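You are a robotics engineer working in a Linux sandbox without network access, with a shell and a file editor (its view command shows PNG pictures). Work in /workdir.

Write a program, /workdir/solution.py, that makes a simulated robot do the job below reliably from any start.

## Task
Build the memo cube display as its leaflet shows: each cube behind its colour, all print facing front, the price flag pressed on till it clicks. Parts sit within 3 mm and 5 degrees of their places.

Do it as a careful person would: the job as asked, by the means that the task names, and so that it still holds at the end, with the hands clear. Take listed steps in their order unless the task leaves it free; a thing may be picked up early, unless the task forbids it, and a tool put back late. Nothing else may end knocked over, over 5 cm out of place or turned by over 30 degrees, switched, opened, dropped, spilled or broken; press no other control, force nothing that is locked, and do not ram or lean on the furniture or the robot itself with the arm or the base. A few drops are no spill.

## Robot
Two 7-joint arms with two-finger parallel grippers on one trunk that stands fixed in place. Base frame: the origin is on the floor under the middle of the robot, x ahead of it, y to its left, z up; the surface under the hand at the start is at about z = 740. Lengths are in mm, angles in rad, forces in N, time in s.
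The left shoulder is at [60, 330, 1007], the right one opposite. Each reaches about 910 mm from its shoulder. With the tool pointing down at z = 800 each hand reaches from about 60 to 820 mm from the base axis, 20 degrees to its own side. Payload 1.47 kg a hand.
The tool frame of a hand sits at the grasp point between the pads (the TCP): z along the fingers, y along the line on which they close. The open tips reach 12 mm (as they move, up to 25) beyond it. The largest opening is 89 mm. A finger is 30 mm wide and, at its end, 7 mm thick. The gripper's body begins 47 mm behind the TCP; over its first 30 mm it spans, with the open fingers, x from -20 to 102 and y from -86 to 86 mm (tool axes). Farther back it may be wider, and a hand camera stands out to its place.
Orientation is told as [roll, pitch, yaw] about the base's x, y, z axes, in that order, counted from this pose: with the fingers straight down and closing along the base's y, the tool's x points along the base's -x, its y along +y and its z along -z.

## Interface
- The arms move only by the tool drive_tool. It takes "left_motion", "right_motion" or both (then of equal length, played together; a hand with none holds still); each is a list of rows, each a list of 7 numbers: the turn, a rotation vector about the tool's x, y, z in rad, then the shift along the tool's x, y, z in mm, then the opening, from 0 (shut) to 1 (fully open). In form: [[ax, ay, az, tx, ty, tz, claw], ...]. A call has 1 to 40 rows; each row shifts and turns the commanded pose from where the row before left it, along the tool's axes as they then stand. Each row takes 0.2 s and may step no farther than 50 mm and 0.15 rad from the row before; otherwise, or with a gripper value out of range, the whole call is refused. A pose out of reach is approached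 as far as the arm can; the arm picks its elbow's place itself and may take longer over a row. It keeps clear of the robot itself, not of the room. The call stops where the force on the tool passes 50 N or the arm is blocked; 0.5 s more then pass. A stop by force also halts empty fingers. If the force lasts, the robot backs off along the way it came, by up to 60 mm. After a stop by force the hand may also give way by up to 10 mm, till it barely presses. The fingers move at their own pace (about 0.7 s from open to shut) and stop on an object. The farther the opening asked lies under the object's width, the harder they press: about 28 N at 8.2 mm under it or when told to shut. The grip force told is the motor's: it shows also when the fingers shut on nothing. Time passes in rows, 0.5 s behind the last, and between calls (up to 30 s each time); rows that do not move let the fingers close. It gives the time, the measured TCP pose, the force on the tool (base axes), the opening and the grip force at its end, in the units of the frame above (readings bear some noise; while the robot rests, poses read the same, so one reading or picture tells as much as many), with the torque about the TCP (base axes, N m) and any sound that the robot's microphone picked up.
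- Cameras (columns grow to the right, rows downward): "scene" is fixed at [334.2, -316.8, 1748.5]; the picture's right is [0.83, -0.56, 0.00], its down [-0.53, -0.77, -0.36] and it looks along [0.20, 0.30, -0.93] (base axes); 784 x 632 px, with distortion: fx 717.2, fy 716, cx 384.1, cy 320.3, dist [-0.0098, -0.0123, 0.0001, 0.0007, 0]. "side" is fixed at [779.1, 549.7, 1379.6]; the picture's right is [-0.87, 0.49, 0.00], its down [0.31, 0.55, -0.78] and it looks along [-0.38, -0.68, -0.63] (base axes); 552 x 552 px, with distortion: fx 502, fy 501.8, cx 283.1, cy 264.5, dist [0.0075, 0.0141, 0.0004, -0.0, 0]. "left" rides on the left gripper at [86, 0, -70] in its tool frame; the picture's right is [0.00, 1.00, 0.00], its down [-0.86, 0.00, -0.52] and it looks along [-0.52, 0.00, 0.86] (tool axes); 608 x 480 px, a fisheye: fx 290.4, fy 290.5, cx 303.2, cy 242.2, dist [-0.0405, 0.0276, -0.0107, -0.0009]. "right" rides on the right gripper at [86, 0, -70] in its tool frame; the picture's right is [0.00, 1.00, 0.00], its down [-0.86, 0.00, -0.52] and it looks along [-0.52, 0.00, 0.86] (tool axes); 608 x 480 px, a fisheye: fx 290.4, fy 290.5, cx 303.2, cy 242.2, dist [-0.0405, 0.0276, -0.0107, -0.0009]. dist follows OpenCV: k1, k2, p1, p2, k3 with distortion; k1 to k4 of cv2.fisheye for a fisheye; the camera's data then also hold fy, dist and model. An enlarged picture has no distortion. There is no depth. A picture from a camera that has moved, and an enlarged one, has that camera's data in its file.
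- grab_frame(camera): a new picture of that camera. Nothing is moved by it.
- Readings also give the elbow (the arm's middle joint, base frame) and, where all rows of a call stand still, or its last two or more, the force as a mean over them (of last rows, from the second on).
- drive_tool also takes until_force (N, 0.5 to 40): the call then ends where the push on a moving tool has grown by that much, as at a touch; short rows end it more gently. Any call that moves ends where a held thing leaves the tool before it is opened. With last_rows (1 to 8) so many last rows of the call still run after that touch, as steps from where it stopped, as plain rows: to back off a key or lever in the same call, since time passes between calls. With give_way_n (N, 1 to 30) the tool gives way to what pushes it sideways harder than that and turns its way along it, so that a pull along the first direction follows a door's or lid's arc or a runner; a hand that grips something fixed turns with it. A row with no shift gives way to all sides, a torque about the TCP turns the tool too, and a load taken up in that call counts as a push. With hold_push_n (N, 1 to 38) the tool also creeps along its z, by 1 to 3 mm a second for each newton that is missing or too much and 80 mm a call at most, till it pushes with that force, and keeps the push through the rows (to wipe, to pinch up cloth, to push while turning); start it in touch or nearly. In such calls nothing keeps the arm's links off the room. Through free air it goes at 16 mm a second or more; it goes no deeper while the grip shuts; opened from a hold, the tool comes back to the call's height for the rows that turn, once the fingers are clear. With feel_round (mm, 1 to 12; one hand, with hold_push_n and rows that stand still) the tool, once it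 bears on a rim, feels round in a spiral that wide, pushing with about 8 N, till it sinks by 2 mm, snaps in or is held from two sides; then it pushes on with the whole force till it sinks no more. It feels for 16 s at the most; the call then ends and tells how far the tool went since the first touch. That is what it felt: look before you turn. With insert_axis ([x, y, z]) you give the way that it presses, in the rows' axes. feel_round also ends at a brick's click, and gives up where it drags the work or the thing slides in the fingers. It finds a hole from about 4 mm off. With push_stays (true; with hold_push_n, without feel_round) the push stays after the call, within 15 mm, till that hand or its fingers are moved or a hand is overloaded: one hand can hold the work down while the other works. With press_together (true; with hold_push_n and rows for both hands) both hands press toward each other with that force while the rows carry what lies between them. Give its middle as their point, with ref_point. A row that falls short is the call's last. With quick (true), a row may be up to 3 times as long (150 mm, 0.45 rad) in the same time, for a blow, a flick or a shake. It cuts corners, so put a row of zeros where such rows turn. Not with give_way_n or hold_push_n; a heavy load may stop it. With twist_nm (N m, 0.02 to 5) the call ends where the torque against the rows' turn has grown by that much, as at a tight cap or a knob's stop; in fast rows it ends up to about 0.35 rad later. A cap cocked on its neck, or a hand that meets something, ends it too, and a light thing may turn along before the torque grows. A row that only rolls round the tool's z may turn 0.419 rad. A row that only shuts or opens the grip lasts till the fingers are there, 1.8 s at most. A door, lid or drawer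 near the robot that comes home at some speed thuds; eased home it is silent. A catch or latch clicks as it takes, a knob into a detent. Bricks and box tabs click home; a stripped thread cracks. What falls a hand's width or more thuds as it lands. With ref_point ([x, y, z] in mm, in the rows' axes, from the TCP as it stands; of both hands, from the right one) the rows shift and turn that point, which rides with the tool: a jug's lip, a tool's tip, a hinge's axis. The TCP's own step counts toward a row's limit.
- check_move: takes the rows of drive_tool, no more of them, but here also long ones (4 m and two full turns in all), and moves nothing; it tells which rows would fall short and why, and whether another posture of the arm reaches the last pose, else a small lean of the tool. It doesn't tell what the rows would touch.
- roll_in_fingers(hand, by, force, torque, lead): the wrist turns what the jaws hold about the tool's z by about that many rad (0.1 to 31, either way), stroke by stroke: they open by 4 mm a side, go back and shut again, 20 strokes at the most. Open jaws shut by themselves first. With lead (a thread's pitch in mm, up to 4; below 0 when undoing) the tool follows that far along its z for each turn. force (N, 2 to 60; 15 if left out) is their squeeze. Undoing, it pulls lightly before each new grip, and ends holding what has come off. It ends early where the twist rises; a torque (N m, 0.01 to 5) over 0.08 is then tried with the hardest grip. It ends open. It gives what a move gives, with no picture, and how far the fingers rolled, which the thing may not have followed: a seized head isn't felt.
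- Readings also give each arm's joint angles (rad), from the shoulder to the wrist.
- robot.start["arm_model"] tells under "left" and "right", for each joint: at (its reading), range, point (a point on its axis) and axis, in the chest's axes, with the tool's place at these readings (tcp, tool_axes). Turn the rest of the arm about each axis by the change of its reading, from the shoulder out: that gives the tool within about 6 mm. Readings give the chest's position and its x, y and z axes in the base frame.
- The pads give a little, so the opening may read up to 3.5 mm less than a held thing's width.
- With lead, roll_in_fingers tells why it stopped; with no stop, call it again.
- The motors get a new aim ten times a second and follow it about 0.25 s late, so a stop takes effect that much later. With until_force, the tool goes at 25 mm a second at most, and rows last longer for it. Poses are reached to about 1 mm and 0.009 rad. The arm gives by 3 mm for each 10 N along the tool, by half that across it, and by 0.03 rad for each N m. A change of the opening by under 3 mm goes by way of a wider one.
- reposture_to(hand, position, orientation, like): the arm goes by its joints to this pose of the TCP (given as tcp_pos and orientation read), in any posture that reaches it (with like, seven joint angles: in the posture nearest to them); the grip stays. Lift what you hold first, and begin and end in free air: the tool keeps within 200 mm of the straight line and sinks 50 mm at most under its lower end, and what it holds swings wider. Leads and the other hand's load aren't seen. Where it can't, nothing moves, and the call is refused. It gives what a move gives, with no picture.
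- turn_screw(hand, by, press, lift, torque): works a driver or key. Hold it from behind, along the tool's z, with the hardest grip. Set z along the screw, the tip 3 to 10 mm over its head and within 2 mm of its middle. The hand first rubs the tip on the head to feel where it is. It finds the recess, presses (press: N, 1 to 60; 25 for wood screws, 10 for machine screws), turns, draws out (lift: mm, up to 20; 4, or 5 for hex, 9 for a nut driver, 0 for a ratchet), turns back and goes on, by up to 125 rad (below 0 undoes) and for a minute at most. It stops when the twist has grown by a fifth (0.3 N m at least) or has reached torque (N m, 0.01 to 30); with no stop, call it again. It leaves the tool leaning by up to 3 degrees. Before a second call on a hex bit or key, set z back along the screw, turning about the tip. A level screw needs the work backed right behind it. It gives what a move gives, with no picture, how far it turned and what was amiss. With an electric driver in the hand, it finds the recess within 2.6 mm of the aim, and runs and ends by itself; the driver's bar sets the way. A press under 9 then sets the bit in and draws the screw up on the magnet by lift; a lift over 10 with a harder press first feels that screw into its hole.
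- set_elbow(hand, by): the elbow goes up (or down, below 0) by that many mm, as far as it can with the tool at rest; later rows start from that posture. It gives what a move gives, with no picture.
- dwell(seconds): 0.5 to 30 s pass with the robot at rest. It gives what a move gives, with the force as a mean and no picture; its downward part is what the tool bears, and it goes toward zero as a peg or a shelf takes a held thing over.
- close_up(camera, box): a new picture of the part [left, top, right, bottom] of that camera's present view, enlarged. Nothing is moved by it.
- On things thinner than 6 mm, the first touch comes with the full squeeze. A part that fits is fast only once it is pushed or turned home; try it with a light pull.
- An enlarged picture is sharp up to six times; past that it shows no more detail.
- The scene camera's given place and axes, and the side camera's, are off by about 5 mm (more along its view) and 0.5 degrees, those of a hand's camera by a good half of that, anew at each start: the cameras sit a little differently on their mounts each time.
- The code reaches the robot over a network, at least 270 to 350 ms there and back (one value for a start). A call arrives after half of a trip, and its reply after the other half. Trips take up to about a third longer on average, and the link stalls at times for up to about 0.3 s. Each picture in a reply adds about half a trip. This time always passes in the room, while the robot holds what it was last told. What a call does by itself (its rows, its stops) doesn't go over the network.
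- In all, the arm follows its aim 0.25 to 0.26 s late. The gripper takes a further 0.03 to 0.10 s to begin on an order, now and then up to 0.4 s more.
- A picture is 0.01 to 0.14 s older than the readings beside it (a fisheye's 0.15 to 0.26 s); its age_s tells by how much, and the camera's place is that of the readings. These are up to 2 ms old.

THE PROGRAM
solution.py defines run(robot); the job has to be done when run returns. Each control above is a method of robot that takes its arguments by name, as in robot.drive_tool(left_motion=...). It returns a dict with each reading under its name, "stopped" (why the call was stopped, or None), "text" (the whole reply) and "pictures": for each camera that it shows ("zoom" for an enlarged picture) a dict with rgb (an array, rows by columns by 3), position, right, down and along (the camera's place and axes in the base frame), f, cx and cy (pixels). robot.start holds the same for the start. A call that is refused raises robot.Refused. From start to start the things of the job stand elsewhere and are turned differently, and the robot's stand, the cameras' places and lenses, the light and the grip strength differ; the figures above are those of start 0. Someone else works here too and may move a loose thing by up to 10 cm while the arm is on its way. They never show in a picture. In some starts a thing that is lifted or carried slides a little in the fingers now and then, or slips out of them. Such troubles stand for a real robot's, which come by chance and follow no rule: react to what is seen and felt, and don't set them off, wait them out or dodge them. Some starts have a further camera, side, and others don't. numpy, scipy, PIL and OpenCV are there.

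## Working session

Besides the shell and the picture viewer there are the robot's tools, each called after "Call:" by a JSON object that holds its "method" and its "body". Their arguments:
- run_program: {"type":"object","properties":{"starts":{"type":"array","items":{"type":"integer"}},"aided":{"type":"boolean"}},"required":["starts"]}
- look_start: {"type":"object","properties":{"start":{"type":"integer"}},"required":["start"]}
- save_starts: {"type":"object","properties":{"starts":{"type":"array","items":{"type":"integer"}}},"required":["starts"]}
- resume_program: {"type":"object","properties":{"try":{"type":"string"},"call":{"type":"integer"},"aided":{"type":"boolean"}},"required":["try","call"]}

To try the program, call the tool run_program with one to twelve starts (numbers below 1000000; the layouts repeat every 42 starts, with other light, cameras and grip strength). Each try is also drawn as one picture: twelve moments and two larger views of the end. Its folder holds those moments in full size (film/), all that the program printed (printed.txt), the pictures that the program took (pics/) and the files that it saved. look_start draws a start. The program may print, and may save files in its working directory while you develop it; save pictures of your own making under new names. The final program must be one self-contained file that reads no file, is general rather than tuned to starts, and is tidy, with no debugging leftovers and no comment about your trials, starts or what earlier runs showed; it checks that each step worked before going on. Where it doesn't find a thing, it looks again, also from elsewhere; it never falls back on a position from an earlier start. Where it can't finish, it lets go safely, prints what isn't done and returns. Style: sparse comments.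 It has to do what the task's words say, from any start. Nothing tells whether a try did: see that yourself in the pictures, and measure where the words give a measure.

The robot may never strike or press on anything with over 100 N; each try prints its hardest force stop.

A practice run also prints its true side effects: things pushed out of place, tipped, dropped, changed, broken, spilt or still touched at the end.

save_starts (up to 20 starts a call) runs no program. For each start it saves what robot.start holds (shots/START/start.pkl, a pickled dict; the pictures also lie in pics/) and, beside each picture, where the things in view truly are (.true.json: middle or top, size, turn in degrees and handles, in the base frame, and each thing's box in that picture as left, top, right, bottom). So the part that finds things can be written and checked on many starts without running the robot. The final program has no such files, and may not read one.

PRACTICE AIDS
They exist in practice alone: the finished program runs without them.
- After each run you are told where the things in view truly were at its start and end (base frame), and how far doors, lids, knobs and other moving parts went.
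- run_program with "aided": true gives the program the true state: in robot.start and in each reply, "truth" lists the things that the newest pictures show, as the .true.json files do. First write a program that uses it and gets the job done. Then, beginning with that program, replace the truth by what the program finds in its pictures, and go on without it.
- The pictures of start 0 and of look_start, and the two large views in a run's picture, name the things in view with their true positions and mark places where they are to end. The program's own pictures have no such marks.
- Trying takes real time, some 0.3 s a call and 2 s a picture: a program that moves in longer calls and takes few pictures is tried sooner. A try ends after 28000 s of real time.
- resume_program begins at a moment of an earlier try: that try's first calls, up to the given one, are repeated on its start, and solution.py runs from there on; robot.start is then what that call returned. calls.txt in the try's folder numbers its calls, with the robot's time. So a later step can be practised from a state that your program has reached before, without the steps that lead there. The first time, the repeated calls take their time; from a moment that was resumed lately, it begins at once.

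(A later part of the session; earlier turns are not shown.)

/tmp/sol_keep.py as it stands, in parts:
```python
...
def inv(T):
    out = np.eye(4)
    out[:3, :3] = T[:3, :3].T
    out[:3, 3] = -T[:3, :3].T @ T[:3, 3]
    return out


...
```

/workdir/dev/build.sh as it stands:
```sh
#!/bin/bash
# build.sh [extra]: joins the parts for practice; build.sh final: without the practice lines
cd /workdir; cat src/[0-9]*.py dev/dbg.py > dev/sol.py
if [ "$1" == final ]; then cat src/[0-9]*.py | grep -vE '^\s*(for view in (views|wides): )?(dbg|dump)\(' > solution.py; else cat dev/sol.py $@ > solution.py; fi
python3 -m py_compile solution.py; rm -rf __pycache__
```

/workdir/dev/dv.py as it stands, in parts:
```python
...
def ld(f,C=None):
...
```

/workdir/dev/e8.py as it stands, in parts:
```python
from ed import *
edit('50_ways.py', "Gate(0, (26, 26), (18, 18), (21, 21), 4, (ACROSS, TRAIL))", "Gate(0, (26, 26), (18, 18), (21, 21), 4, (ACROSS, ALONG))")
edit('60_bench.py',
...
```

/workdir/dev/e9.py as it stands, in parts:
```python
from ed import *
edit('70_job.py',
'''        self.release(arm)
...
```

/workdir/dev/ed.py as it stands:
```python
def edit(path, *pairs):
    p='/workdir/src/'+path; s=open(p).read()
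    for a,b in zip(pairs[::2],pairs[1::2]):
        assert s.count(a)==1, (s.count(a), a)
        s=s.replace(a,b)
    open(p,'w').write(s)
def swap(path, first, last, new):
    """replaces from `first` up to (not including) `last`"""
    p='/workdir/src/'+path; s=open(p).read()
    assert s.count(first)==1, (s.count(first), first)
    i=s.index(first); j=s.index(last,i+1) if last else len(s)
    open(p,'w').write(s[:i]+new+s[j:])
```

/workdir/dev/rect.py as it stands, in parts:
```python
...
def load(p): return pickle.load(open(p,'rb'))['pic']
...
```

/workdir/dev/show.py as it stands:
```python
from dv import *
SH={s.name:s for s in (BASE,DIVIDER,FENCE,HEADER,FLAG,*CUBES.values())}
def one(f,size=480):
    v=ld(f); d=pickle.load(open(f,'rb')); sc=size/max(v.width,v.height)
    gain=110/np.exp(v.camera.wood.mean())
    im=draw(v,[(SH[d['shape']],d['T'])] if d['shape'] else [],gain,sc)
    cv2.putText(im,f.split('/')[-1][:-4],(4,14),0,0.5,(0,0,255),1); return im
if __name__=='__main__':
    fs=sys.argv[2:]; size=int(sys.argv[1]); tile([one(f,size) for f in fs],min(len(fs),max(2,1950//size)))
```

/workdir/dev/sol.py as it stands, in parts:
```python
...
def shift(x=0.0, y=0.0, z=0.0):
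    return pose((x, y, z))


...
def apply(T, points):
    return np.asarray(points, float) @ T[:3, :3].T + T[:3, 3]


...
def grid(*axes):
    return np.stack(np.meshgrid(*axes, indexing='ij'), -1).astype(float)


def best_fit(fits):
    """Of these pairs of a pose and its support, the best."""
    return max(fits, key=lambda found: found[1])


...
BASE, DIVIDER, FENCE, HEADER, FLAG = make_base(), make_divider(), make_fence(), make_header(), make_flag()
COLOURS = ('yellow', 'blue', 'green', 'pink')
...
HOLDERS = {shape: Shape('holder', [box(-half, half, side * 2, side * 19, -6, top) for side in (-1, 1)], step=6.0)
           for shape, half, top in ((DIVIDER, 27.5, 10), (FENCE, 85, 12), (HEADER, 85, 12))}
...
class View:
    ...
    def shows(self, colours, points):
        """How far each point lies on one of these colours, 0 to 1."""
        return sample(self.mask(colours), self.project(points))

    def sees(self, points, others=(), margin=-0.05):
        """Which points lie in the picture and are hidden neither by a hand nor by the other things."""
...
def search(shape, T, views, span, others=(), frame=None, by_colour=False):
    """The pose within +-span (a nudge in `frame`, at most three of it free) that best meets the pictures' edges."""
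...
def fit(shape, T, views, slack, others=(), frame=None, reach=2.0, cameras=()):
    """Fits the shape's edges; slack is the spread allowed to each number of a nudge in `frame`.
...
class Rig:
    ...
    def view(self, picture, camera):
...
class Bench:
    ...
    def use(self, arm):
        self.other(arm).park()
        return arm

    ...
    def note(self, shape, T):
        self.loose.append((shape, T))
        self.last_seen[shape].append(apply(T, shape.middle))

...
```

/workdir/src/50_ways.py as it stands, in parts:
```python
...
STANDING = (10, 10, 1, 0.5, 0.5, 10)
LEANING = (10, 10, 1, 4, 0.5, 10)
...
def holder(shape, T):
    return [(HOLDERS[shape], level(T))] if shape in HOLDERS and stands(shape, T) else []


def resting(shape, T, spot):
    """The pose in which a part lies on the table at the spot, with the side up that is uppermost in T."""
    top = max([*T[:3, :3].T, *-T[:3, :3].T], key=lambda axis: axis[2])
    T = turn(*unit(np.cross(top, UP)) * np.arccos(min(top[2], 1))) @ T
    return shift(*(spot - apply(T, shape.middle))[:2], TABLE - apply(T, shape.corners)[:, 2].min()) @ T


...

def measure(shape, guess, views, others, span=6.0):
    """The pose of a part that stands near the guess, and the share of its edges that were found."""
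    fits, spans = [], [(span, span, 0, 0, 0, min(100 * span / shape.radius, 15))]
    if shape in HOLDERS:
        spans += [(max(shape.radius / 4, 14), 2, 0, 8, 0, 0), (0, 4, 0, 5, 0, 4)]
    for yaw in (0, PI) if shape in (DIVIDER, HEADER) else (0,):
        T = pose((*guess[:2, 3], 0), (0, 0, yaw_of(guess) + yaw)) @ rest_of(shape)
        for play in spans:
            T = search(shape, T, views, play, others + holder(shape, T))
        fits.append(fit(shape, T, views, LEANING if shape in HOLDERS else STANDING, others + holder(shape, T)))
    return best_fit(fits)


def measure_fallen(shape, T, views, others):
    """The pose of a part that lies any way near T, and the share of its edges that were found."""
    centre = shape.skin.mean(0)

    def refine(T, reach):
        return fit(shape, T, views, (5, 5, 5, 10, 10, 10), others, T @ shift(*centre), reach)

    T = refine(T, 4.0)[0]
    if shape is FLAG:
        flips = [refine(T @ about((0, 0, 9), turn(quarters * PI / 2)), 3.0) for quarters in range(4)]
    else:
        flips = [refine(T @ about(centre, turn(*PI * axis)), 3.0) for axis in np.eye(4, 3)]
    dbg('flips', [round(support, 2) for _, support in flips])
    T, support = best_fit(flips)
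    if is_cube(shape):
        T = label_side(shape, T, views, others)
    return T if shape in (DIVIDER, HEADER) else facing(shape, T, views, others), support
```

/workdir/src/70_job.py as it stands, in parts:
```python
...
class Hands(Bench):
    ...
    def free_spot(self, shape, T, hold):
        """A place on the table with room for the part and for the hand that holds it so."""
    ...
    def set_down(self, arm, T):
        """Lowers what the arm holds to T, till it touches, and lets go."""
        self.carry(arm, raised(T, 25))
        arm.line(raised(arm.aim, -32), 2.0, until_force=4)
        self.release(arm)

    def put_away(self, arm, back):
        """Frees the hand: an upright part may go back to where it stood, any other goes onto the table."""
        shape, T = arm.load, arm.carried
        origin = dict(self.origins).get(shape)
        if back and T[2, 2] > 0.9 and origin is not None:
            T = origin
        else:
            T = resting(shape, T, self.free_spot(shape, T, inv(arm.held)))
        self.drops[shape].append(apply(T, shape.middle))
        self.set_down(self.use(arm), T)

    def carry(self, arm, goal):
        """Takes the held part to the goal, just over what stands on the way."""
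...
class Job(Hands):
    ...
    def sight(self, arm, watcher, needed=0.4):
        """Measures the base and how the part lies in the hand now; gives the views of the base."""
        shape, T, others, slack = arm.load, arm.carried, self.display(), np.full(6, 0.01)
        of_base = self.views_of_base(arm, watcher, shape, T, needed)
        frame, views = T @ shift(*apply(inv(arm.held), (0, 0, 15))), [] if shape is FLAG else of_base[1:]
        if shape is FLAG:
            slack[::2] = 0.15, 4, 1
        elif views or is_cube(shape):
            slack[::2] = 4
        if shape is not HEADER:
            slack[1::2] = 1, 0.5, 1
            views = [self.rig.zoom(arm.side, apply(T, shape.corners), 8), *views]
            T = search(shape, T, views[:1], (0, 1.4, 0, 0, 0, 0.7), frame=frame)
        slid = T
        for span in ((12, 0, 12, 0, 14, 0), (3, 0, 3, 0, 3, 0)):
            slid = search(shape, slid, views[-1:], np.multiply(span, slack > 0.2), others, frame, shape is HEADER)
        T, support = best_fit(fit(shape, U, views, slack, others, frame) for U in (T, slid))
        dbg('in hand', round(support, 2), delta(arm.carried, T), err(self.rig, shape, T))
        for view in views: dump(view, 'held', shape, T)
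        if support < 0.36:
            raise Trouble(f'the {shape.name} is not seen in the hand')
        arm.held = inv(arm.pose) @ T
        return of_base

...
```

```bash
cd /workdir && cat src/40_rig.py
```

```text
# ---------------------------------------------------------------- the robot

DOWN = np.diag([-1.0, 1.0, -1.0, 1.0])
OPEN, HIGH, CAMERA_AT = 89.0, 945.0, (86.2, 0.0, -70.0)


class Trouble(Exception):
    """A step did not work."""


class Hopeless(Trouble):
    """Another try would not help."""


class Astray(Trouble):
    """A part has ended up somewhere near a spot."""

    def __init__(self, text, spot):
        super().__init__(text)
        self.spot = spot


def tool_at(at, yaw=0.0, lean=0.0):
    """The tool pointing down, its camera looking toward `yaw` and raised by `lean`."""
    return shift(*at) @ turn(z=yaw) @ turn(y=-lean) @ DOWN


def heading(tool):
    return np.arctan2(-tool[0, 1], tool[1, 1])


def raised(T, by):
    return shift(z=by) @ T


def at_least(T, height):
    return raised(T, max(0.0, height - T[2, 3]))


class Rig:
    """The robot's readings, cameras and arms."""

    def __init__(self, robot):
        self.robot, self.readings, self.snaps = robot, dict(robot.start), 0
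        self.cameras = {name: Camera(name, picture) for name, picture in robot.start['pictures'].items()}
        self.arms = {side: Arm(self, side) for side in ('left', 'right')}

    def call(self, name, **arguments):
        try:
            reply = getattr(self.robot, name)(**arguments)
        except self.robot.Refused as refusal:
            raise Trouble(f'{name} was refused: {refusal}')
        self.readings.update(reply)
        self.snaps += any(line.startswith('heard') and 'snap' in line for line in reply['text'].splitlines())
        dbg('  sound', sound(self)) if sound(self) else None
        return reply

    def view(self, picture, camera):
        view = View(picture, self.cameras[camera])
        if camera in self.arms:
            view.stated[:3, 3] += self.arms[camera].camera_bias
        for arm in self.arms.values():
            own = arm.side == camera
            shape = (fingers_shape if own else hand_shape)(round(arm.width))
            view.blockers.append((shape, arm.pose, 1.0 if own else 3.0))
        return view

    def preview(self, camera, tool=None):
        """A view with no picture: what the camera has in sight, a hand's from that pose of its tool."""
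        view = View(self.cameras[camera].lens, self.cameras[camera])
        if camera in self.arms:
            arm = self.arms[camera]
            tool = arm.pose if tool is None else tool
            view.stated, view.blockers = tool @ arm.camera, [(fingers_shape(round(arm.opening)), tool, 4.0)]
        return view

    def look(self, camera):
        return self.view(self.call('grab_frame', camera=camera)['pictures'][camera], camera)

    def zoom(self, camera, points, margin=12.0):
        """An enlarged picture that holds these points, as far as the camera shows them."""
        blank = self.preview(camera)
        size, reach = np.array([blank.width, blank.height]), 0.78 * blank.focal[0] if camera in self.arms else np.inf
        pixels = np.clip(np.clip(blank.project(points), size / 2 - reach, size / 2 + reach), 0, size)
        half = np.ptp(pixels, axis=0) / 2 + margin * blank.scale(np.mean(points, axis=0))
        half = np.minimum(np.maximum(half, max(half.max() * 0.6, size[0] / 12)), size / 2)
        middle = np.clip((pixels.min(0) + pixels.max(0)) / 2, half, size - half)
        part = [int(v) for v in (*(middle - half), *(middle + half))]
        return self.view(self.call('close_up', camera=camera, box=part)['pictures']['zoom'], camera)


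class Arm:
    """One arm; the biases make its readings, its camera's and those of the other arm agree."""

    def __init__(self, rig, side):
        self.rig, self.side, self.bias, self.camera_bias = rig, side, np.zeros(3), np.zeros(3)
        self.sign = 1 if side == 'left' else -1
        self.shoulder = np.array(rig.readings['chest position']) + rig.readings['arm_model'][side]['point'][0]
        self.camera = inv(self.pose) @ View(rig.cameras[side].lens, None).stated
        self.camera[:3, 3] = CAMERA_AT
        self.aim, self.opening, self.load, self.held, self.span = self.pose, OPEN, None, None, 0.0
        self.home = tool_at((300, self.sign * 520, 1080), self.sign * 1.2)

    def reading(self, name):
        return np.array(self.rig.readings[f'{self.side}_{name}'], float)

    @property
    def pose(self):
        T = shift(*self.reading('tcp_pos') + self.bias)
        T[:3, :3] = Rotation.from_euler('xyz', self.reading('orientation')).as_matrix()
        return T @ DOWN

    @property
    def width(self):
        return float(np.clip(self.reading('width'), 0, OPEN))

    @property
    def carried(self):
        return self.pose @ self.held

    def rebias(self, by):
        self.bias, self.camera_bias, self.aim = self.bias + by, self.camera_bias + by, shift(*by) @ self.aim

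    def wrist(self, tool):
        return apply(tool, (0, 0, -247)) - self.shoulder

    def spare_reach(self, tool):
        wrist = self.wrist(tool)
        return 645 - np.hypot(norm(wrist[:2]) - 76 * max(-tool[2, 2], 0), wrist[2])

    def within_reach(self, tool):
        """The pose, drawn toward the shoulder as far as it has to be."""
        while self.spare_reach(tool) < 12:
            tool = shift(*unit(self.wrist(tool)[:2]) * -4) @ tool
        return tool

    def last_joint(self, tool):
        """Where the last joint would stand with the tool there, and the tool's turn on the way."""
        now = self.reading('joint angles')[6]
        forearm = self.wrist(self.aim) + self.shoulder - self.reading('elbow')
        bearings = [np.arctan2(v[1], v[0]) for v in (forearm, self.wrist(tool))]
        swing = wrap(bearings[1] - bearings[0])
        joint = wrap(now + self.sign * (heading(tool) - heading(self.aim) - swing) + 0.1) - 0.1
        return joint, self.sign * (joint - now) + swing

    def strain(self, tool):
        return 12 * max(0, abs(self.last_joint(tool)[0]) - 2.75) + max(0, 25 - self.spare_reach(tool)) / 5

    def drive(self, poses, **options):
        """One call through these poses, a row each; tells why it was stopped, if it was."""
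        rows, start, last = [], self.aim, self.aim
        for T in poses:
            step, last = inv(last) @ T, T
            rows.append([float(v) for v in (*rotvec(step), *step[:3, 3], np.clip(self.opening / OPEN, 0, 1))])
        stopped = self.rig.call('drive_tool', **{f'{self.side}_motion': rows}, **options)['stopped']
        if stopped and 'until_force' in options:
            way = (last - self.aim)[:3, 3]
            last = between(self.aim, last, way @ (self.pose - self.aim)[:3, 3] / (way @ way))
        elif stopped or 'hold_push_n' in options:
            last = self.pose
        distance, angle = apart(last, self.pose)
        self.aim = self.pose if distance > 5 + 0.8 * norm(self.reading('ft_force')) or angle > 0.05 else last
        self.check_hold(start)
        return stopped

    def check_hold(self, start):
        if self.load and self.width < self.span - 2 - self.span / 15:
            name, self.load, back = self.load.name, None, (start - self.pose)[:3, 3]
            dbg('LOST', name, self.pose[:3, 3].round(), self.width, tail(self.rig))
            raise Astray(f'the {name} slipped out of the fingers', self.pose[:3, 3] + unit(back) * min(norm(back), 60))

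    @staticmethod
    def path(start, goal, step, spin=None):
        """Even steps from start to goal; spin is the turn about the vertical on the way."""
        if spin is None:
            spin = wrap(heading(goal) - heading(start))
        rest = rotvec(inv(turn(z=spin) @ start) @ goal)
        way = goal[:3, 3] - start[:3, 3]
        count = max(1, int(np.ceil(max(norm(way) / step, (abs(spin) + norm(rest)) / 0.14))))
        poses = [turn(z=spin * t) @ start @ turn(*(rest * t)) for t in np.arange(1, count + 1) / count]
        for i, T in enumerate(poses):
            T[:3, 3] = start[:3, 3] + way * (i + 1) / count
        return poses

    def follow(self, poses, **options):
        """Drives through the poses; tells whether the tool got to the last."""
        for i in range(0, len(poses), 40):
            if self.drive(poses[i:i + 40], **options):
                return False
        distance, angle = apart(poses[-1], self.pose)
        return distance < 10 and angle < 0.05

    def line(self, goal, step=30.0, **options):
        return self.follow(self.path(self.aim, goal, step), **options)

    def through(self, stops):
        """Goes through these poses, which may point any way."""
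        legs = [self.path(start, goal, 30.0, 0.0) for start, goal in zip([self.aim, *stops], stops)]
        if not self.follow(sum(legs, []) + stops[-1:]):
            raise Trouble(f'the {self.side} hand could not turn')
        dbg('through', self.side, self.reading('joint angles'), self.reading('elbow'))

    def feel(self, goal, step, leeway=3.0):
        """Goes to the goal so slowly that a touch can stop it; tells whether one did, within the leeway."""
        touched = not self.line(goal, step, until_force=4)
        if touched and apart(goal, self.pose)[0] > leeway:
            raise Trouble(f'the {self.side} hand met something')
        return touched

    def travel(self, goal, height=HIGH):
        """Goes up to that height, over to the goal and down; wide turns are made away from the table's back."""
        for attempt in range(4):
            if self.aim[2, 3] > HIGH - 80:
                self.raise_elbow()
            joint, spin = self.last_joint(goal)
            if attempt == 2 and abs(joint) > 2.6:
                spin -= self.sign * np.sign(joint) * 2 * PI
            stops = [at_least(T, height) for T in (self.aim, self.aim, goal, goal)]
            if abs(spin) > 0.6:
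                stops[1:3] = [shift(x=min(0, 540 - T[0, 3])) @ T for T in stops[1:3]]
            poses, last = [], self.aim
            for i, T in enumerate([*map(self.within_reach, stops), goal]):
                if max(apart(last, T)) > 0.01 or i == 2:
                    poses += self.path(last, T, 45.0, spin if i == 2 else None)
                    last = T
            if self.follow(poses + [goal]):
                dbg('  at', self.side[0], goal[:3, 3].round(), round(joint, 2), self.reading('joint angles'), quiet=True)
                return
            dbg('travel short', self.side, goal[:3, 3].round(), apart(goal, self.pose), round(joint, 2), self.reading('joint angles'), self.rig.readings['stopped'])
            if self.rig.readings['stopped']:
                break
            self.unwind()
        raise Trouble(f'the {self.side} hand did not get to {goal[:3, 3].round()}')

    def park(self):
        if apart(self.pose, self.home)[0] > 20:
            self.travel(self.home, HIGH + 40)
            self.unwind()

    def unwind(self):
        """Swings the shoulder round to its other posture if that is farther from the joints' limits."""
        if np.abs(self.reading('joint angles')[[0, 2]]).sum() > PI + 0.5:
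            self.line(self.within_reach(at_least(self.aim, HIGH + 120)))
            joints = self.reading('joint angles')
            joints[:3] = wrap(joints[0] + PI), -joints[1], wrap(joints[2] + PI)
            with contextlib.suppress(Trouble):
                self.rig.call('reposture_to', hand=self.side, position=self.reading('tcp_pos').tolist(),
                              orientation=self.reading('orientation').tolist(), like=joints.tolist())
                self.aim = self.pose
                dbg('  unwound', self.side, self.reading('joint angles'), quiet=True)

    def raise_elbow(self):
        """Brings the elbow back over the line from the shoulder to the wrist."""
        aside = unit(np.cross(self.wrist(self.aim), UP)) @ (self.reading('elbow') - self.shoulder)
        if abs(aside) > 70:
            with contextlib.suppress(Trouble):
                self.rig.call('set_elbow', hand=self.side, by=300.0)
                self.aim = self.pose
                dbg('  elbow', round(aside), self.reading('joint angles'), quiet=True)

    def settle(self, goal, points):
        """Moves to the goal so that these points (tool frame) stand over their places."""
        self.follow(self.path(self.aim, goal, 15.0) + [goal])
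        for gain in (0.8, 0.5, 0.3):
            want, now = apply(goal, points).mean(0), apply(self.pose, points).mean(0)
            twist = rotvec(goal @ inv(self.pose))
            dbg('  settle', (want - now).round(2), (twist * 1000).round(1), quiet=True)
            if norm(want - now) < 0.8 and norm(twist) < 0.009 or norm(self.reading('ft_force')) > 8:
                break
            self.line(pose(now + gain * (want - now), gain * twist) @ shift(*-now) @ self.aim)

    def grip(self, opening):
        self.opening = opening
        self.drive([self.aim])

    def watching(self, point, yaw, slope, distance):
        """The tool pose whose camera looks at the point, toward `yaw` and down by `slope`."""
        tool = tool_at((0, 0, 0), yaw, np.arctan2(self.camera[2, 2], -self.camera[0, 2]) - slope)
        tool[:3, 3] = point - apply(tool @ self.camera, (0, 0, distance))
        return tool
```

```bash
cd /workdir && cp -r src src_old8 && cd dev && python3 - <<'E'
from ed import *
edit('50_ways.py', '''def measure(shape, guess, views, others, span=6.0):
''', '''def slide(T, views, others, span=60):
    """The fence's pose moved along its length, which its edges tell poorly, till it covers its colours."""
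    half = int(FENCE.high[0])
    points = apply(T, grid(range(-half - span, half + span + 1), [0], range(2, 24, 4)).reshape(-1, 3))
    votes = sum((view.shows(FENCE.colours + COLOURS, points) - view.shows(['wood', 'white'], points))
                * view.sees(points, others) for view in views)
    scores = np.convolve(votes.reshape(-1, 6).sum(1), np.ones(2 * half + 1), 'valid')
    steps = np.arange(-span, span + 1)
    return T @ shift(steps[np.argmax(scores - np.abs(steps) / 10)])


def measure(shape, guess, views, others, span=6.0):
''')
E
cd .. && dev/build.sh && cat > dev/t22.py <<'E'
from dv import *
import collections,re
kind=sys.argv[1]; G=collections.defaultdict(list)
for f in sorted(glob.glob(f'/workdir/runs/{sys.argv[2]}/v*_{kind}.pkl')):
    d=pickle.load(open(f,'rb'))
    if d['shape']=='fence': G[f.rsplit('_',2)[0]].append((f,d['T']))
out=[]
for k,fs in G.items():
    views=[ld(f) for f,_ in fs]; T=fs[0][1]
    t=time.time()
    r=[round((inv(T)@slide(T@shift(d),views,[]))[0,3]) for d in (0,-30,30)]
    out.append(r[0])
    if max(map(abs,r))>2: print(k[14:],r,round((time.time()-t)/3,2))
print(len(out),collections.Counter(out))
E
python3 dev/t22.py inspect '02[0-8]_*'; python3 dev/t22.py held '02[5-8]_*'
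```

```text
021_start27/v337 [60, -90, 90] 0.02
028_start157/v166 [-28, -28, -28] 0.02
028_start157/v188 [-19, -19, -19] 0.02
80 Counter({0: 69, 1: 4, -1: 3, 2: 1, 60: 1, -28: 1, -19: 1})
027_start136/v351 [3, 3, 3] 0.03
027_start141/v189 [3, 3, 3] 0.03
027_start144/v193 [3, 3, 3] 0.02
028_start154/v185 [-5, -13, -5] 0.03
028_start157/v206 [-20, -81, -20] 0.03
028_start157/v217 [-21, -21, -21] 0.03
028_start157/v228 [-38, -84, -30] 0.03
028_start157/v239 [-34, -80, -30] 0.03
028_start162/v176 [-27, -28, -27] 0.03
82 Counter({0: 47, -1: 13, 1: 8, 2: 4, 3: 3, -2: 1, -5: 1, -20: 1, -21: 1, -38: 1, -34: 1, -27: 1})
```

```bash
cd /workdir && python3 dev/show.py 480 runs/028_start162/v176*held.pkl runs/028_start154/v185*held.pkl runs/028_start157/v228*held.pkl runs/028_start157/v206*held.pkl; dev/lg 028_start162 200 | grep -B6 -A14 "base is not where"; dev/lg 028_start160 220 | sed -n '/==== fence/,/==== yellow/p'
```

```text
[340] check 0.88 [ 1.28 -0.4  -0.01] [-0.01 -0.02 -0.01]
[341] grip 2.9 20.1 [ 0.1 -0.1  0.1] [-0.61 -0.22 -0.67] [ 0.01 -0.05 -0.07]
[342] carry 818
[343] post 3.4 [ 591.  256. 1007.] -2.09 21
[346] base right 0.56 0.63 [ 0.5  -0.36  0.1 ] [0.   0.02 0.1 ]
[352] spot base 0.79 err [-0.1, 0.1, 2.1] 0 tilt 0
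[352] TROUBLE the base is not where it was
[352] carry 880
[353] post 3.4 [ 593.  257. 1007.] -2.09 21
[355] base right 0.62 0.72 [ 0.26 -0.2   0.17] [-0.01 -0.02  0.02]
[356] base left 0.95 0.99 [-0.24  0.81  0.21] [ 0.05 -0.1  -0.28]
[356] in hand 0.91 [ 0.17 -0.    0.99] [-0.    0.14 -0.  ] err [0.2, 0.1, 0.7] -1 tilt 0
[360]   peck (0, 0) [[2.4, -0.1, 19.0], [2.3, -0.3, 24.6]] False [-1.47  0.56 -1.31] miss [ 0.4 -0.1 -0.3] [0. 0. 0.]
[362]   peck (0, 0) [[0.2, 0.3, 14.0], [0.0, -0.2, 21.0]] True [-0.27  0.61 -0.4 ] miss [ 0.1  0.3 -0.2] [ 0.   0.  -0.2]
[364]   peck (0, 0) [[0.2, 0.4, 0.5], [0.2, -0.4, 0.4]] True [-1.05  1.25  0.09] miss [ 0.2  0.4 -0.4] [ 0.   0.  -0.2]
[367] base right 0.7 0.68 [0.15 0.08 0.03] [-0.02 -0.02 -0.04]
[368] base left 0.93 0.84 [-0.31  0.83  0.28] [ 0.1  -0.1  -0.22]
[368] placed 0.9 [ 0.34 -0.12 -0.12] [ 0.   -0.08 -0.08] err [-0.2, -1.0, 0.7] 0 tilt 0
[368] ==== flag 672
[375] facing flag [0.04 0.74]
[375] inspect flag 0.85 err [-0.4, 0.3, 0.3] -0 tilt 0
[157] ==== fence 286
[165] facing fence [0.2  0.41]
[165] inspect fence 0.86 err [0.2, 0.5, 0.3] 0 tilt 0
[165] patches (0, 1, 2, 3) [[0.16, 0.99, 0.58, 0.83], [0.8, 0.04, 0.38, 0.74], [0.29, 0.55, 0.14, 0.68], [0.77, 0.93, 0.78, 0.17]]
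[166] options [((9.6), 'r', [111.0, 0.0, 37.0], (3.0)), ((11.4), 'r', [116.0, 0.0, 37.0], (3.0)), ((13.0), 'r', [114.0, 0.0, 37.0], (3.0))]
[168] check 0.8 [-0.11 -0.04  0.01] [-0.02  0.    0.1 ]
[173] check 0.87 [0.37 0.09 0.01] [-0.02  0.02  0.09]
[174] grip 2.5 24.0 [ 0.   0.  -0.1] [-1.07  0.22 -0.51] [-0.17 -0.18  0.13]
[175] carry 885
[176] post 1.3 [ 510.  311. 1044.] -1.57 26
[179] base right 0.94 0.92 [ 0.19 -0.11 -0.06] [-0.05  0.02 -0.03]
[180] base left 0.94 0.89 [-0.95  0.57  0.19] [0.02 0.16 0.18]
[181] in hand 0.9 [0.02 0.08 0.12] [ 0.24 -0.01 -0.1 ] err [-0.1, 0.0, 0.5] 0 tilt 0
[181] facing fence [0.44 0.2 ]
[181] patches (0, 1, 2, 3) [[0.17, 1.0, 0.59, 0.87], [0.84, 0.0, 0.41, 0.78], [0.31, 0.53, 0.12, 0.69], [0.79, 0.94, 0.8, 0.17]]
[187]   peck (0, 0) [[-1.2, -3.1, 21.3], [-1.3, -2.1, 29.2]] False [0.09 0.11 2.5 ] miss [-1.2 -3.1 -2.1] [0. 0. 0.]
[189]   peck (0, 0) [[-0.1, -1.9, 16.9], [-0.2, -1.2, 24.3]] True [-0.4   0.97 -0.2 ] miss [-0.1 -1.9 -1.2] [ 0.   0.  -1.3]
[191]   peck (0.8, 0) [[0.1, -1.9, 17.0], [0.0, 0.3, 18.1]] False [ 0.91 -2.12  0.3 ] miss [ 0.1 -1.9 -0.5] [ 0.  0. -2.]
[192] base right 0.97 0.94 [ 0.   -0.01 -0.03] [-0.09  0.04  0.02]
[193] base left 0.93 0.89 [-1.02  0.22  0.67] [0.13 0.04 0.06]
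[194] in hand 0.84 [-0.67 -0.04  3.48] [0.16 2.07 0.05] err [0.3, -0.5, -0.1] 0 tilt 2
[194] ends [[-113.6, -2.0, 24.4], [112.3, 0.3, 17.5]]
[194] TROUBLE the fence rests on a wall
[194] carry 815
[196] base right 0.95 0.9 [0.19 0.58 0.05] [-0.03 -0.    0.33]
[197] base left 0.93 0.88 [-0.89  0.37  0.29] [0.05 0.02 0.03]
[198] in hand 0.89 [ 0.32 -0.06  0.26] [0.21 0.18 0.18] err [-0.5, -0.0, 0.6] -0 tilt 2
[198] facing fence [0.44 0.2 ]
[198] patches (0, 1, 2, 3) [[0.17, 1.0, 0.59, 0.86], [0.83, 0.01, 0.41, 0.77], [0.3, 0.54, 0.13, 0.68], [0.8, 0.95, 0.8, 0.17]]
[203]   peck (0, 0) [[-0.6, -0.5, 21.9], [-0.8, -1.3, 31.7]] True [-0.05  0.6  -0.2 ] miss [-0.7 -0.5 -1.3] [0. 0. 0.]
[205]   peck (0, 0) [[-0.3, -1.4, 17.1], [-0.4, -1.0, 24.2]] True [ 0.83  0.78 -0.1 ] miss [-0.3 -1.4 -1. ] [ 0.   0.  -0.8]
[207]   peck (0.8, 0) [[-1.1, -1.6, 19.7], [-1.2, 1.1, 24.3]] True [ 0.25 -0.58 -0.1 ] miss [-1.1 -1.6  0.3] [ 0.   0.  -1.4]
[209]   peck (-0.8, 0) [[-1.4, -0.9, 18.7], [-1.4, 0.2, 19.0]] False [ 0.44 -0.46  0.5 ] miss [-1.4 -0.9  1. ] [ 0.   0.  -1.2]
[210] base right 0.97 0.95 [ 0.03  0.07 -0.08] [-0.07  0.02  0.01]
[211] base left 0.93 0.89 [-0.88  0.06  0.49] [0.14 0.04 0.05]
[212] in hand 0.87 [-0.46  0.66  2.74] [ 0.19  1.38 -0.22] err [-0.0, -0.3, 0.6] -0 tilt 2
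[212] ends [[-114.9, 0.1, 24.1], [111.1, 0.3, 19.1]]
[212] TROUBLE the fence rests on a wall
[212] carry 815
[214] base right 0.94 0.91 [0.15 0.23 0.05] [-0.02  0.01  0.19]
[215] base left 0.93 0.88 [-1.14  0.21  0.66] [0.09 0.09 0.13]
[216] in hand 0.89 [ 0.09 -0.53 -0.34] [ 0.01 -0.06  0.03] err [-0.1, -0.2, 0.2] -1 tilt 3
[216] facing fence [0.44 0.2 ]
[216] patches (0, 1, 2, 3) [[0.17, 1.0, 0.59, 0.86], [0.82, 0.02, 0.39, 0.76], [0.3, 0.54, 0.13, 0.68], [0.8, 0.95, 0.81, 0.17]]
[222]   peck (0, 0) [[1.2, -0.3, 17.5], [1.0, 0.2, 27.0]] False [ 0.45 -0.56 -0.3 ] miss [ 1.1 -0.3  0.2] [0. 0. 0.]
[224]   peck (0, 0) [[-0.0, -0.7, 12.4], [-0.1, -0.1, 16.2]] False [-0.33  0.37  0.2 ] miss [-0.  -0.7 -0.1] [0.  0.  0.1]
[225] base right 0.97 0.97 [-0.24  0.33  0.34] [-0.02  0.01 -0.01]
[226] base left 0.92 0.9 [-0.66 -0.23  0.3 ] [0.15 0.06 0.12]
[227] in hand 0.8 [0.26 0.75 0.99] [ 0.19  0.   -0.08] err [0.1, -0.4, 1.3] 0 tilt 1
[227] ends [[-112.5, -0.1, 13.0], [113.4, 0.1, 16.8]]
[231] press -2.1 [-1.9 -0.4  5. ]
[233] base right 0.95 0.96 [-0.03 -0.64 -0.3 ] [-0.02 -0.01  0.03]
[234] base left 0.9 0.89 [-0.73  0.83  0.34] [0.2  0.08 0.12]
[234] placed 0.84 [-0.14  0.48  0.3 ] [1.62 0.08 0.07] err [-0.5, 0.0, 0.4] 0 tilt 0
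[234] ==== yellow cube 401
```

View /workdir/out/a.png

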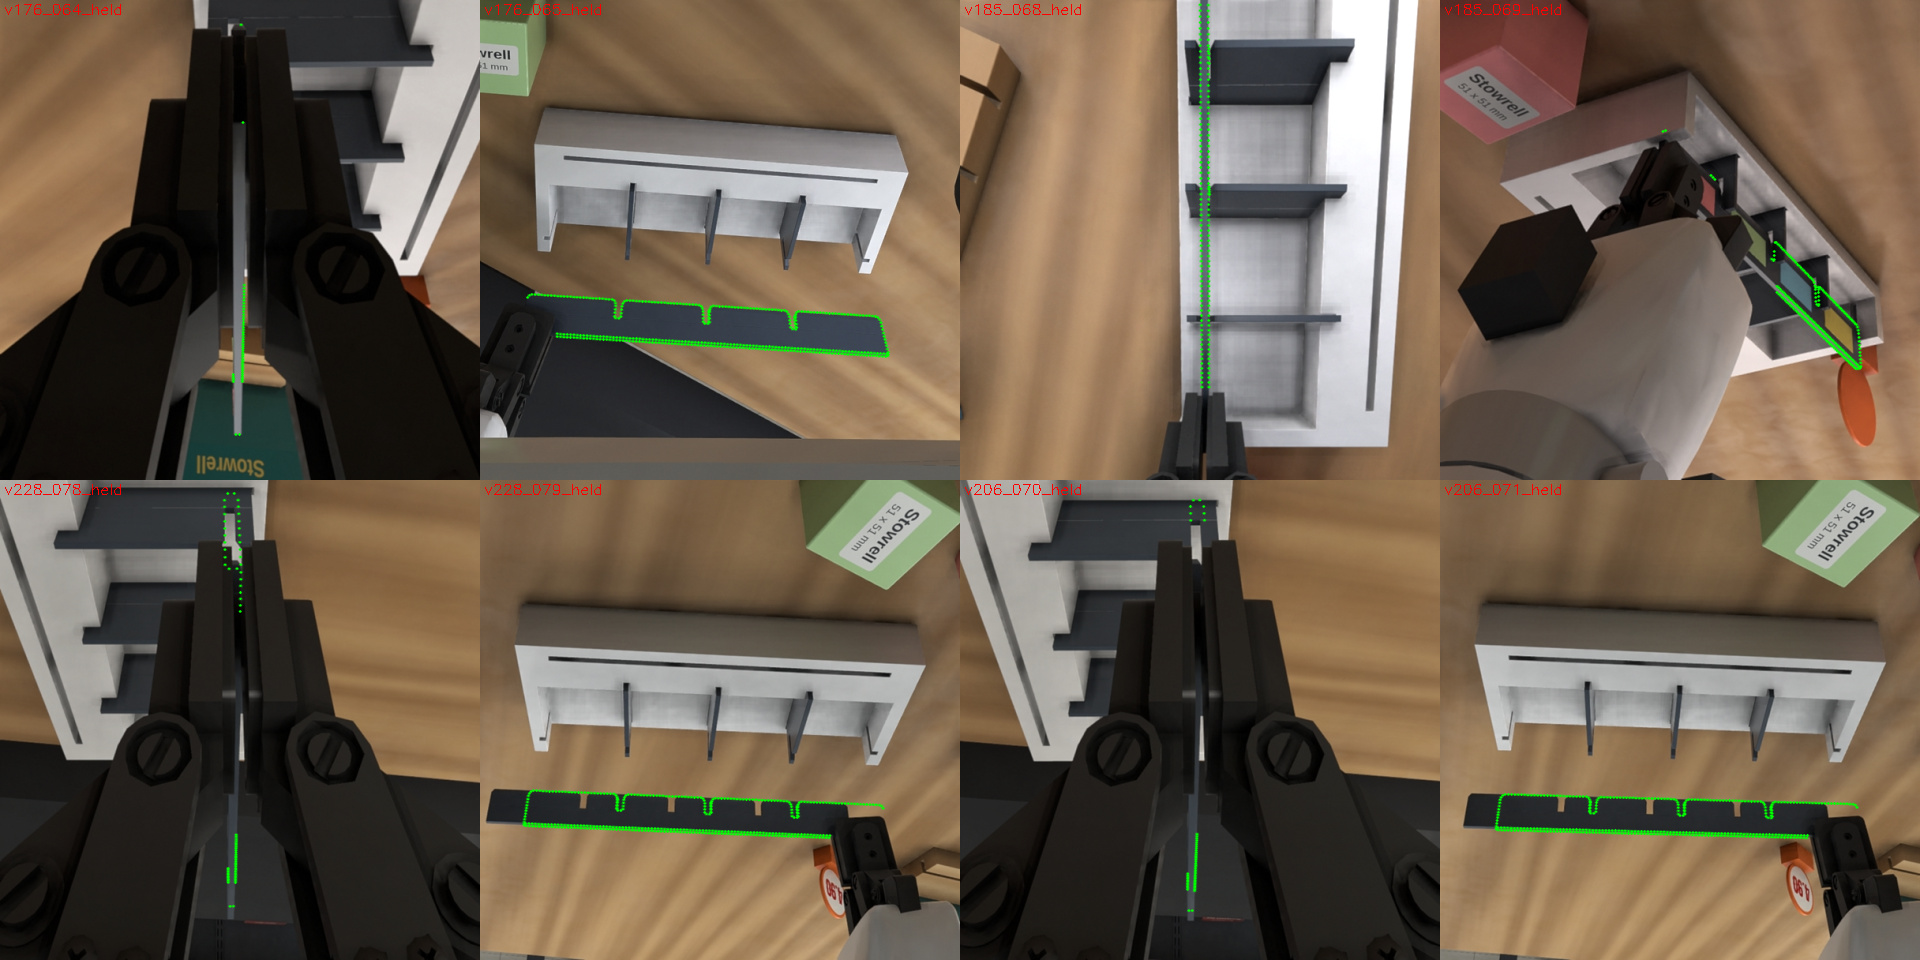

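```bash
cd /workdir/dev && python3 - <<'E'
from ed import *
edit('50_ways.py', '''            T = search(shape, T, views, play, others + holder(shape, T))
        fits.append(fit(shape, T, views, LEANING if shape in HOLDERS else STANDING, others + holder(shape, T)))
''', '''            T = search(shape, T, views, play, others + holder(shape, T))
        if shape is FENCE:
            T = slide(fit(shape, T, views, LEANING, others + holder(shape, T))[0], views, others)
        fits.append(fit(shape, T, views, LEANING if shape in HOLDERS else STANDING, others + holder(shape, T)))
''',
'''    T = refine(T, 4.0)[0]
''', '''    T = refine(T, 4.0)[0]
    if shape is FENCE:
        T = slide(T, views, others)
''')
edit('70_job.py', '''        T, support = best_fit(fit(shape, U, views, slack, others, frame) for U in (T, slid))
''', '''        tries = [T, slid, slide(T, views[-1:], others)] if shape is FENCE else [T, slid]
        T, support = best_fit(fit(shape, U, views, slack, others, frame) for U in tries)
''',
'''        if back and T[2, 2] > 0.9 and origin is not None:
            T = origin
        else:
            T = resting(shape, T, self.free_spot(shape, T, inv(arm.held)))
        self.drops[shape].append(apply(T, shape.middle))
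        self.set_down(self.use(arm), T)
''', '''        if back and T[2, 2] > 0.9 and origin is not None:
            self.set_down(self.use(arm), origin)
            self.note(shape, origin)
        else:
            T = resting(shape, T, self.free_spot(shape, T, inv(arm.held)))
            self.drops[shape].append(apply(T, shape.middle))
            self.set_down(self.use(arm), T)
''')
E
cd .. && dev/build.sh && dev/lg 028_start151 200 | grep -B26 -A12 "did not go in" | cut -c1-170; echo; dev/lg 028_start158 200 | grep -B24 -A8 "did not go in"| cut -c1-170
```

```text
[81] ==== divider 158
[88] facing divider [0.34 0.03]
[88] inspect divider 0.89 err [0.4, -0.5, 1.0] 0 tilt 0
[89] options [((0.0), 'r', [0.0, 0.0, 39.0], (3.0)), ((3.0), 'r', [4.0, -0.0, 41.0], (3.0)), ((4.4), 'r', [-4.0, 0.0, 41.0], (3.0))]
[91] check 0.94 [ 0.21 -0.85 -0.06] [ 0.31 -0.02  0.3 ]
[98] check 0.99 [-0.21  0.47 -0.01] [ 0.31 -0.09  0.05]
[99] grip 2.7 23.2 [-0.2 -0.1 -0.9] [1.42 0.36 0.68] [ 0.3   0.21 -0.21]
[100] carry 815
[101] post 1.5 [ 314.  265. 1027.] -1.05 27
[104] base right 0.88 0.86 [-0.18 -0.12  0.14] [ 0.   -0.03 -0.21]
[105] base left 0.91 0.82 [-0.35 -0.56  0.26] [-0.01  0.07  0.23]
[106] in hand 0.82 [ 0.27 -0.55 -0.61] [ 0.11 -0.39  0.15] err [0.0, -0.5, 0.2] 1 tilt 0
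[106] facing divider [0.53 0.03]
[112]   peck (0, 0) [[6.3, 3.8, 20.4], [6.3, 3.2, 20.6]] False [ 1.52 -0.55 -0.1 ] miss [4.8 3.8 3.2] [0. 0. 0.]
[114]   peck (0, 0) [[4.6, 2.3, 6.3], [4.6, 1.7, 7.1]] False [ 4.13 -0.32  1.1 ] miss [4.6 2.3 1.7] [2.9 0.  0. ]
[116]   peck (0, 0) [[3.7, 2.2, 3.5], [3.7, 1.5, 4.0]] True [ 3.45  0.42 -1.  ] miss [4.  2.2 1.5] [2.9 0.  0. ]
[118]   peck (0.8, 0) [[1.4, 3.4, 3.1], [1.4, 2.7, 3.4]] True [ 1.55  1.3  -0.5 ] miss [2.5 3.4 2.7] [2.9 0.  0. ]
[120]   peck (-0.8, 0) [[2.4, 3.3, 3.1], [2.4, 2.6, 3.2]] True [-0.26  0.76  0.1 ] miss [1.9 3.3 2.6] [2.9 0.  0. ]
[122]   peck (0, 0.8) [[0.7, 1.9, 3.1], [0.7, 1.8, 3.2]] True [0.27 0.3  0.8 ] miss [1.  1.9 1. ] [2.9 0.  0. ]
[124]   peck (0, -0.8) [[1.5, 3.0, 3.3], [1.5, 1.8, 3.4]] True [ 0.37 -0.33  0.6 ] miss [1.8 3.  2.6] [2.9 0.  0. ]
[126]   peck (1.6, 0) [[0.6, 4.0, 2.9], [0.6, 3.3, 3.2]] True [ 1.14 -0.07  0.9 ] miss [2.5 4.  3.3] [2.9 0.  0. ]
[128]   peck (-1.6, 0) [[2.9, 3.5, 3.1], [2.9, 2.9, 3.4]] True [-0.74  0.52  0.2 ] miss [1.6 3.5 2.9] [2.9 0.  0. ]
[130]   peck (0.8, 1) [[0.6, 3.4, 3.1], [0.6, 3.8, 3.2]] True [ 0.02 -0.28  1.5 ] miss [1.7 3.4 2.8] [2.9 0.  0. ]
[132]   peck (-0.8, -1) [[1.7, 2.2, 3.3], [1.7, 0.8, 3.0]] True [ 0.22 -0.2  -0.2 ] miss [1.2 2.2 1.8] [2.9 0.  0. ]
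[134]   peck (-0.8, 1) [[2.1, 3.0, 3.2], [2.1, 3.4, 3.2]] True [-1.3  -0.72  0.8 ] miss [1.6 3.  2.4] [2.9 0.  0. ]
[136]   peck (0.8, -1) [[0.6, 2.0, 3.4], [0.5, 0.6, 3.5]] True [ 1.32 -0.77  0.7 ] miss [1.7 2.  1.6] [2.9 0.  0. ]
[136] TROUBLE the divider did not go in
[136] carry 815
[138] base right 0.92 0.89 [ 0.33  6.27 -0.08] [ 0.   -0.    0.54]
[139] base left 0.9 0.85 [-0.37 -0.5   0.25] [-0.02  0.06  0.25]
[140] in hand 0.88 [ 0.57  0.04 -0.13] [-0.05  0.04 -0.09] err [0.4, -0.2, 0.2] 0 tilt 1
[140] facing divider [0.54 0.03]
[146]   peck (0, 0) [[2.7, 1.3, 26.7], [2.7, 1.2, 26.6]] True [ 0.01 -0.14  0.9 ] miss [1.2 1.3 1.2] [0. 0. 0.]
[148]   peck (0.8, 0) [[1.1, 1.4, 26.8], [1.1, 1.3, 26.7]] True [ 0.08 -0.21  0.7 ] miss [-0.4  0.6  0.5] [0.  0.7 0.7]
[150]   peck (-0.8, 0) [[1.3, -0.6, 21.9], [1.3, -0.9, 21.8]] False [0.31 2.28 0.4 ] miss [-0.2  0.2 -0.1] [0.  1.1 1.1]
[152]   peck (0, 0) [[-0.6, -0.5, 5.9], [-0.6, -0.7, 5.8]] False [-0.35  2.74  0.8 ] miss [-0.6  0.3  0.1] [0.  1.1 1.1]
[154]   peck (0, 0) [[-0.1, -0.2, 0.2], [-0.1, -0.3, 0.1]] True [-0.24  0.48  0.7 ] miss [0.2 0.6 0.5] [0.  1.1 1.1]
[157] base right 0.88 0.85 [-0.16 -0.31  0.1 ] [ 0. -0. -0.]
[158] base left 0.9 0.85 [-0.21 -0.2   0.16] [-0.01  0.06  0.25]

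[323] placed 0.89 [-0.27 -0.08 -1.1 ] [ 0.26 -0.78  0.1 ] err [0.1, -0.8, -1.3] -1 tilt 0
[323] ==== pink cube 560
[329] facing pink cube [0.11 0.11 0.1  0.47]
[329] inspect pink cube 0.82 err [-0.8, 0.5, -0.4] 0 tilt 0
[330] options [((0.6), 'l', [0.0, 0.0, 51.0], (50.6)), ((1.5), 'l', [0.0, 0.0, 57.0], (50.6)), ((1.6), 'r', [0.0, 0.0, 51.0], (50.6))]
[333] check 1.0 [0.55 0.03 0.5 ] [-0.28 -0.15 -0.18]
[338] check 0.91 [-0.18  0.16 -0.11] [-0.14 -0.3  -0.08]
[339] grip 50.6 28.2 [-0.5 -0.7 -0.1] [-0.31  0.55 -1.18] [ 0.11  0.23 -0.02]
[340] carry 880
[342] base left 0.98 0.99 [-0.38 -0.41  0.1 ] [-0.02 -0.01  0.06]
[343] in hand 0.99 [ 0.2  -0.02 -3.57] [-0.13 -0.46  0.18] err [0.8, -0.0, -1.0] -0 tilt 0
[348]   peck (0, 0) [[0.2, -0.7, 26.9], [0.2, -0.9, 27.0]] False [-0.29  0.08 -0.6 ] miss [-0.2 -0.7 -0.9] [0. 0. 0.]
[350]   peck (0, 0) [[-0.2, 0.2, 18.6], [-0.2, 0.1, 18.8]] False [-1.75  0.07 -1.4 ] miss [0.2 0.2 0.1] [ 0.  -0.5 -0.5]
[352]   peck (0, 0) [[-0.8, 0.7, 5.4], [-0.8, 0.5, 5.4]] True [-0.65  0.28  1.3 ] miss [0.8 0.7 0.5] [ 0.  -0.5 -0.5]
[354]   peck (0.8, 0) [[-1.4, 0.7, 5.3], [-1.4, 0.5, 5.3]] True [-0.61 -0.35  0.6 ] miss [0.6 0.7 0.5] [ 0.  -0.5 -0.5]
[356]   peck (-0.8, 0) [[-0.1, 0.7, 5.2], [-0.1, 0.5, 5.4]] True [ 0.02 -0.31 -0.3 ] miss [0.9 0.7 0.5] [ 0.  -0.5 -0.5]
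[358]   peck (0, 0.8) [[-0.2, 0.5, 5.3], [-0.2, 0.3, 5.5]] True [ 0.26 -1.32  0.49] miss [ 0.2 -0.3 -0.5] [ 0.  -0.5 -0.5]
[360]   peck (0, -0.8) [[-0.9, 0.6, 5.5], [-0.9, 0.5, 5.5]] True [-0.01 -0.42  1.1 ] miss [0.9 1.4 1.3] [ 0.  -0.5 -0.5]
[362]   peck (1.6, 0) [[-1.5, 0.4, 5.3], [-1.5, 0.3, 5.1]] True [0.25 0.14 0.6 ] miss [-0.1  0.4  0.3] [ 0.  -0.5 -0.5]
[364]   peck (-1.6, 0) [[0.6, 0.7, 5.4], [0.6, 0.5, 5.2]] True [ 0.25 -1.73  1.19] miss [1.  0.7 0.5] [ 0.  -0.5 -0.5]
[366]   peck (0.8, 1) [[-1.5, 0.6, 5.6], [-1.5, 0.4, 5.4]] True [-0.13 -1.21  0.49] miss [ 0.7 -0.4 -0.6] [ 0.  -0.5 -0.5]
[368]   peck (-0.8, -1) [[-0.2, 0.6, 5.3], [-0.2, 0.4, 5.1]] True [-0.18 -0.27  0.6 ] miss [1.  1.6 1.4] [ 0.  -0.5 -0.5]
[370]   peck (-0.8, 1) [[-0.4, 0.7, 5.2], [-0.4, 0.5, 5.0]] True [-0.04 -3.52  0.28] miss [ 1.2 -0.3 -0.5] [ 0.  -0.5 -0.5]
[372]   peck (0.8, -1) [[-1.0, 0.7, 5.0], [-1.0, 0.8, 4.7]] True [-0.27 -1.38  1.09] miss [0.2 1.7 1.8] [ 0.  -0.5 -0.5]
[372] TROUBLE the pink cube did not go in
[372] carry 880
[374] base left 0.97 0.96 [0.27 0.46 0.  ] [ 0.01 -0.    0.03]
[375] in hand 0.92 [-0.09  0.66 -5.92] [-0.27  0.07 -0.22] err [1.0, -0.3, -0.4] 0 tilt 1
[379]   peck (0, 0) [[0.4, 0.5, 26.0], [0.4, 0.8, 25.9]] False [ 1.07  0.13 -1.3 ] miss [-0.4  0.5  0.8] [0. 0. 0.]
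[381]   peck (0, 0) [[-0.1, 0.6, 18.4], [-0.1, 0.8, 18.3]] False [-0.13 -0.06 -1.2 ] miss [0.1 0.6 0.8] [0.  0.4 0.4]
[383]   peck (0, 0) [[-0.3, 0.6, -0.7], [-0.3, 0.9, -0.8]] True [-0.52  0.35  1.2 ] miss [0.3 0.6 0.9] [0.  0.4 0.4]
[386] base left 0.94 0.94 [ 0.23  0.01 -0.1 ] [ 0.01 -0.   -0.02]
[386] placed 0.95 [ 0.44  0.33 -0.92] [-0.16 -1.    0.01] err [-0.0, -0.5, -1.0] 0 tilt 0
```

```bash
cd /workdir && sed -n '/^\[100\]/,/^\[114\]/p' runs/028_start151/log.txt | cut -c1-200; sed -n 107,114p runs/028_start151/calls.txt | cut -c1-400; grep -h "peck (0, 0)" runs/028_*/log.txt | python3 -c "
import sys,re,numpy as np
m=[]
for l in sys.stdin:
    v=re.search(r'miss \[(.*?)\]',l)[1].split(); m.append(np.abs(list(map(float,v))).max())
print(len(m),np.percentile(m,[50,75,90,95,99,100]))"
```

```text
[100] carry 815
[101]   at r [465.  10. 839.] 0.08 [-0.07  0.49  0.83  1.96 -0.46  0.9   0.27]
[101] post 1.5 [ 314.  265. 1027.] -1.05 27
[102]   elbow -166 [-0.39 -0.6  -0.2   2.24 -0.11  1.49 -2.49]
[103]   at l [ 314.  265. 1027.] 1.98 [-1.18 -1.32  0.52  2.63  0.95  1.92  1.29]
[104] base right 0.88 0.86 [-0.18 -0.12  0.14] [ 0.   -0.03 -0.21]
[105] base left 0.91 0.82 [-0.35 -0.56  0.26] [-0.01  0.07  0.23]
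[106] in hand 0.82 [ 0.27 -0.55 -0.61] [ 0.11 -0.39  0.15] err [0.0, -0.5, 0.2] 1 tilt 0
[106] facing divider [0.53 0.03]
[107]   settle [-0.1   4.43 -0.41] [ -1.    1.7 -10.6]
[108]   settle [ 0.66  1.54 -1.04] [ 4.2 -5.7  0.5]
[109]   settle [1.73 0.99 0.52] [0.3 0.2 0.4]
[112]   peck (0, 0) [[6.3, 3.8, 20.4], [6.3, 3.2, 20.6]] False [ 1.52 -0.55 -0.1 ] miss [4.8 3.8 3.2] [0. 0. 0.]
[114]   peck (0, 0) [[4.6, 2.3, 6.3], [4.6, 1.7, 7.1]] False [ 4.13 -0.32  1.1 ] miss [4.6 2.3 1.7] [2.9 0.  0. ]
107 211.2 s drive_tool
108 212.3 s drive_tool
109 213.5 s drive_tool
110 214.5 s drive_tool
111 215.9 s drive_tool
112 218.4 s drive_tool
113 219.8 s drive_tool
114 222.3 s drive_tool
316 [0.7   1.    1.35  1.625 3.865 5.9  ]
```

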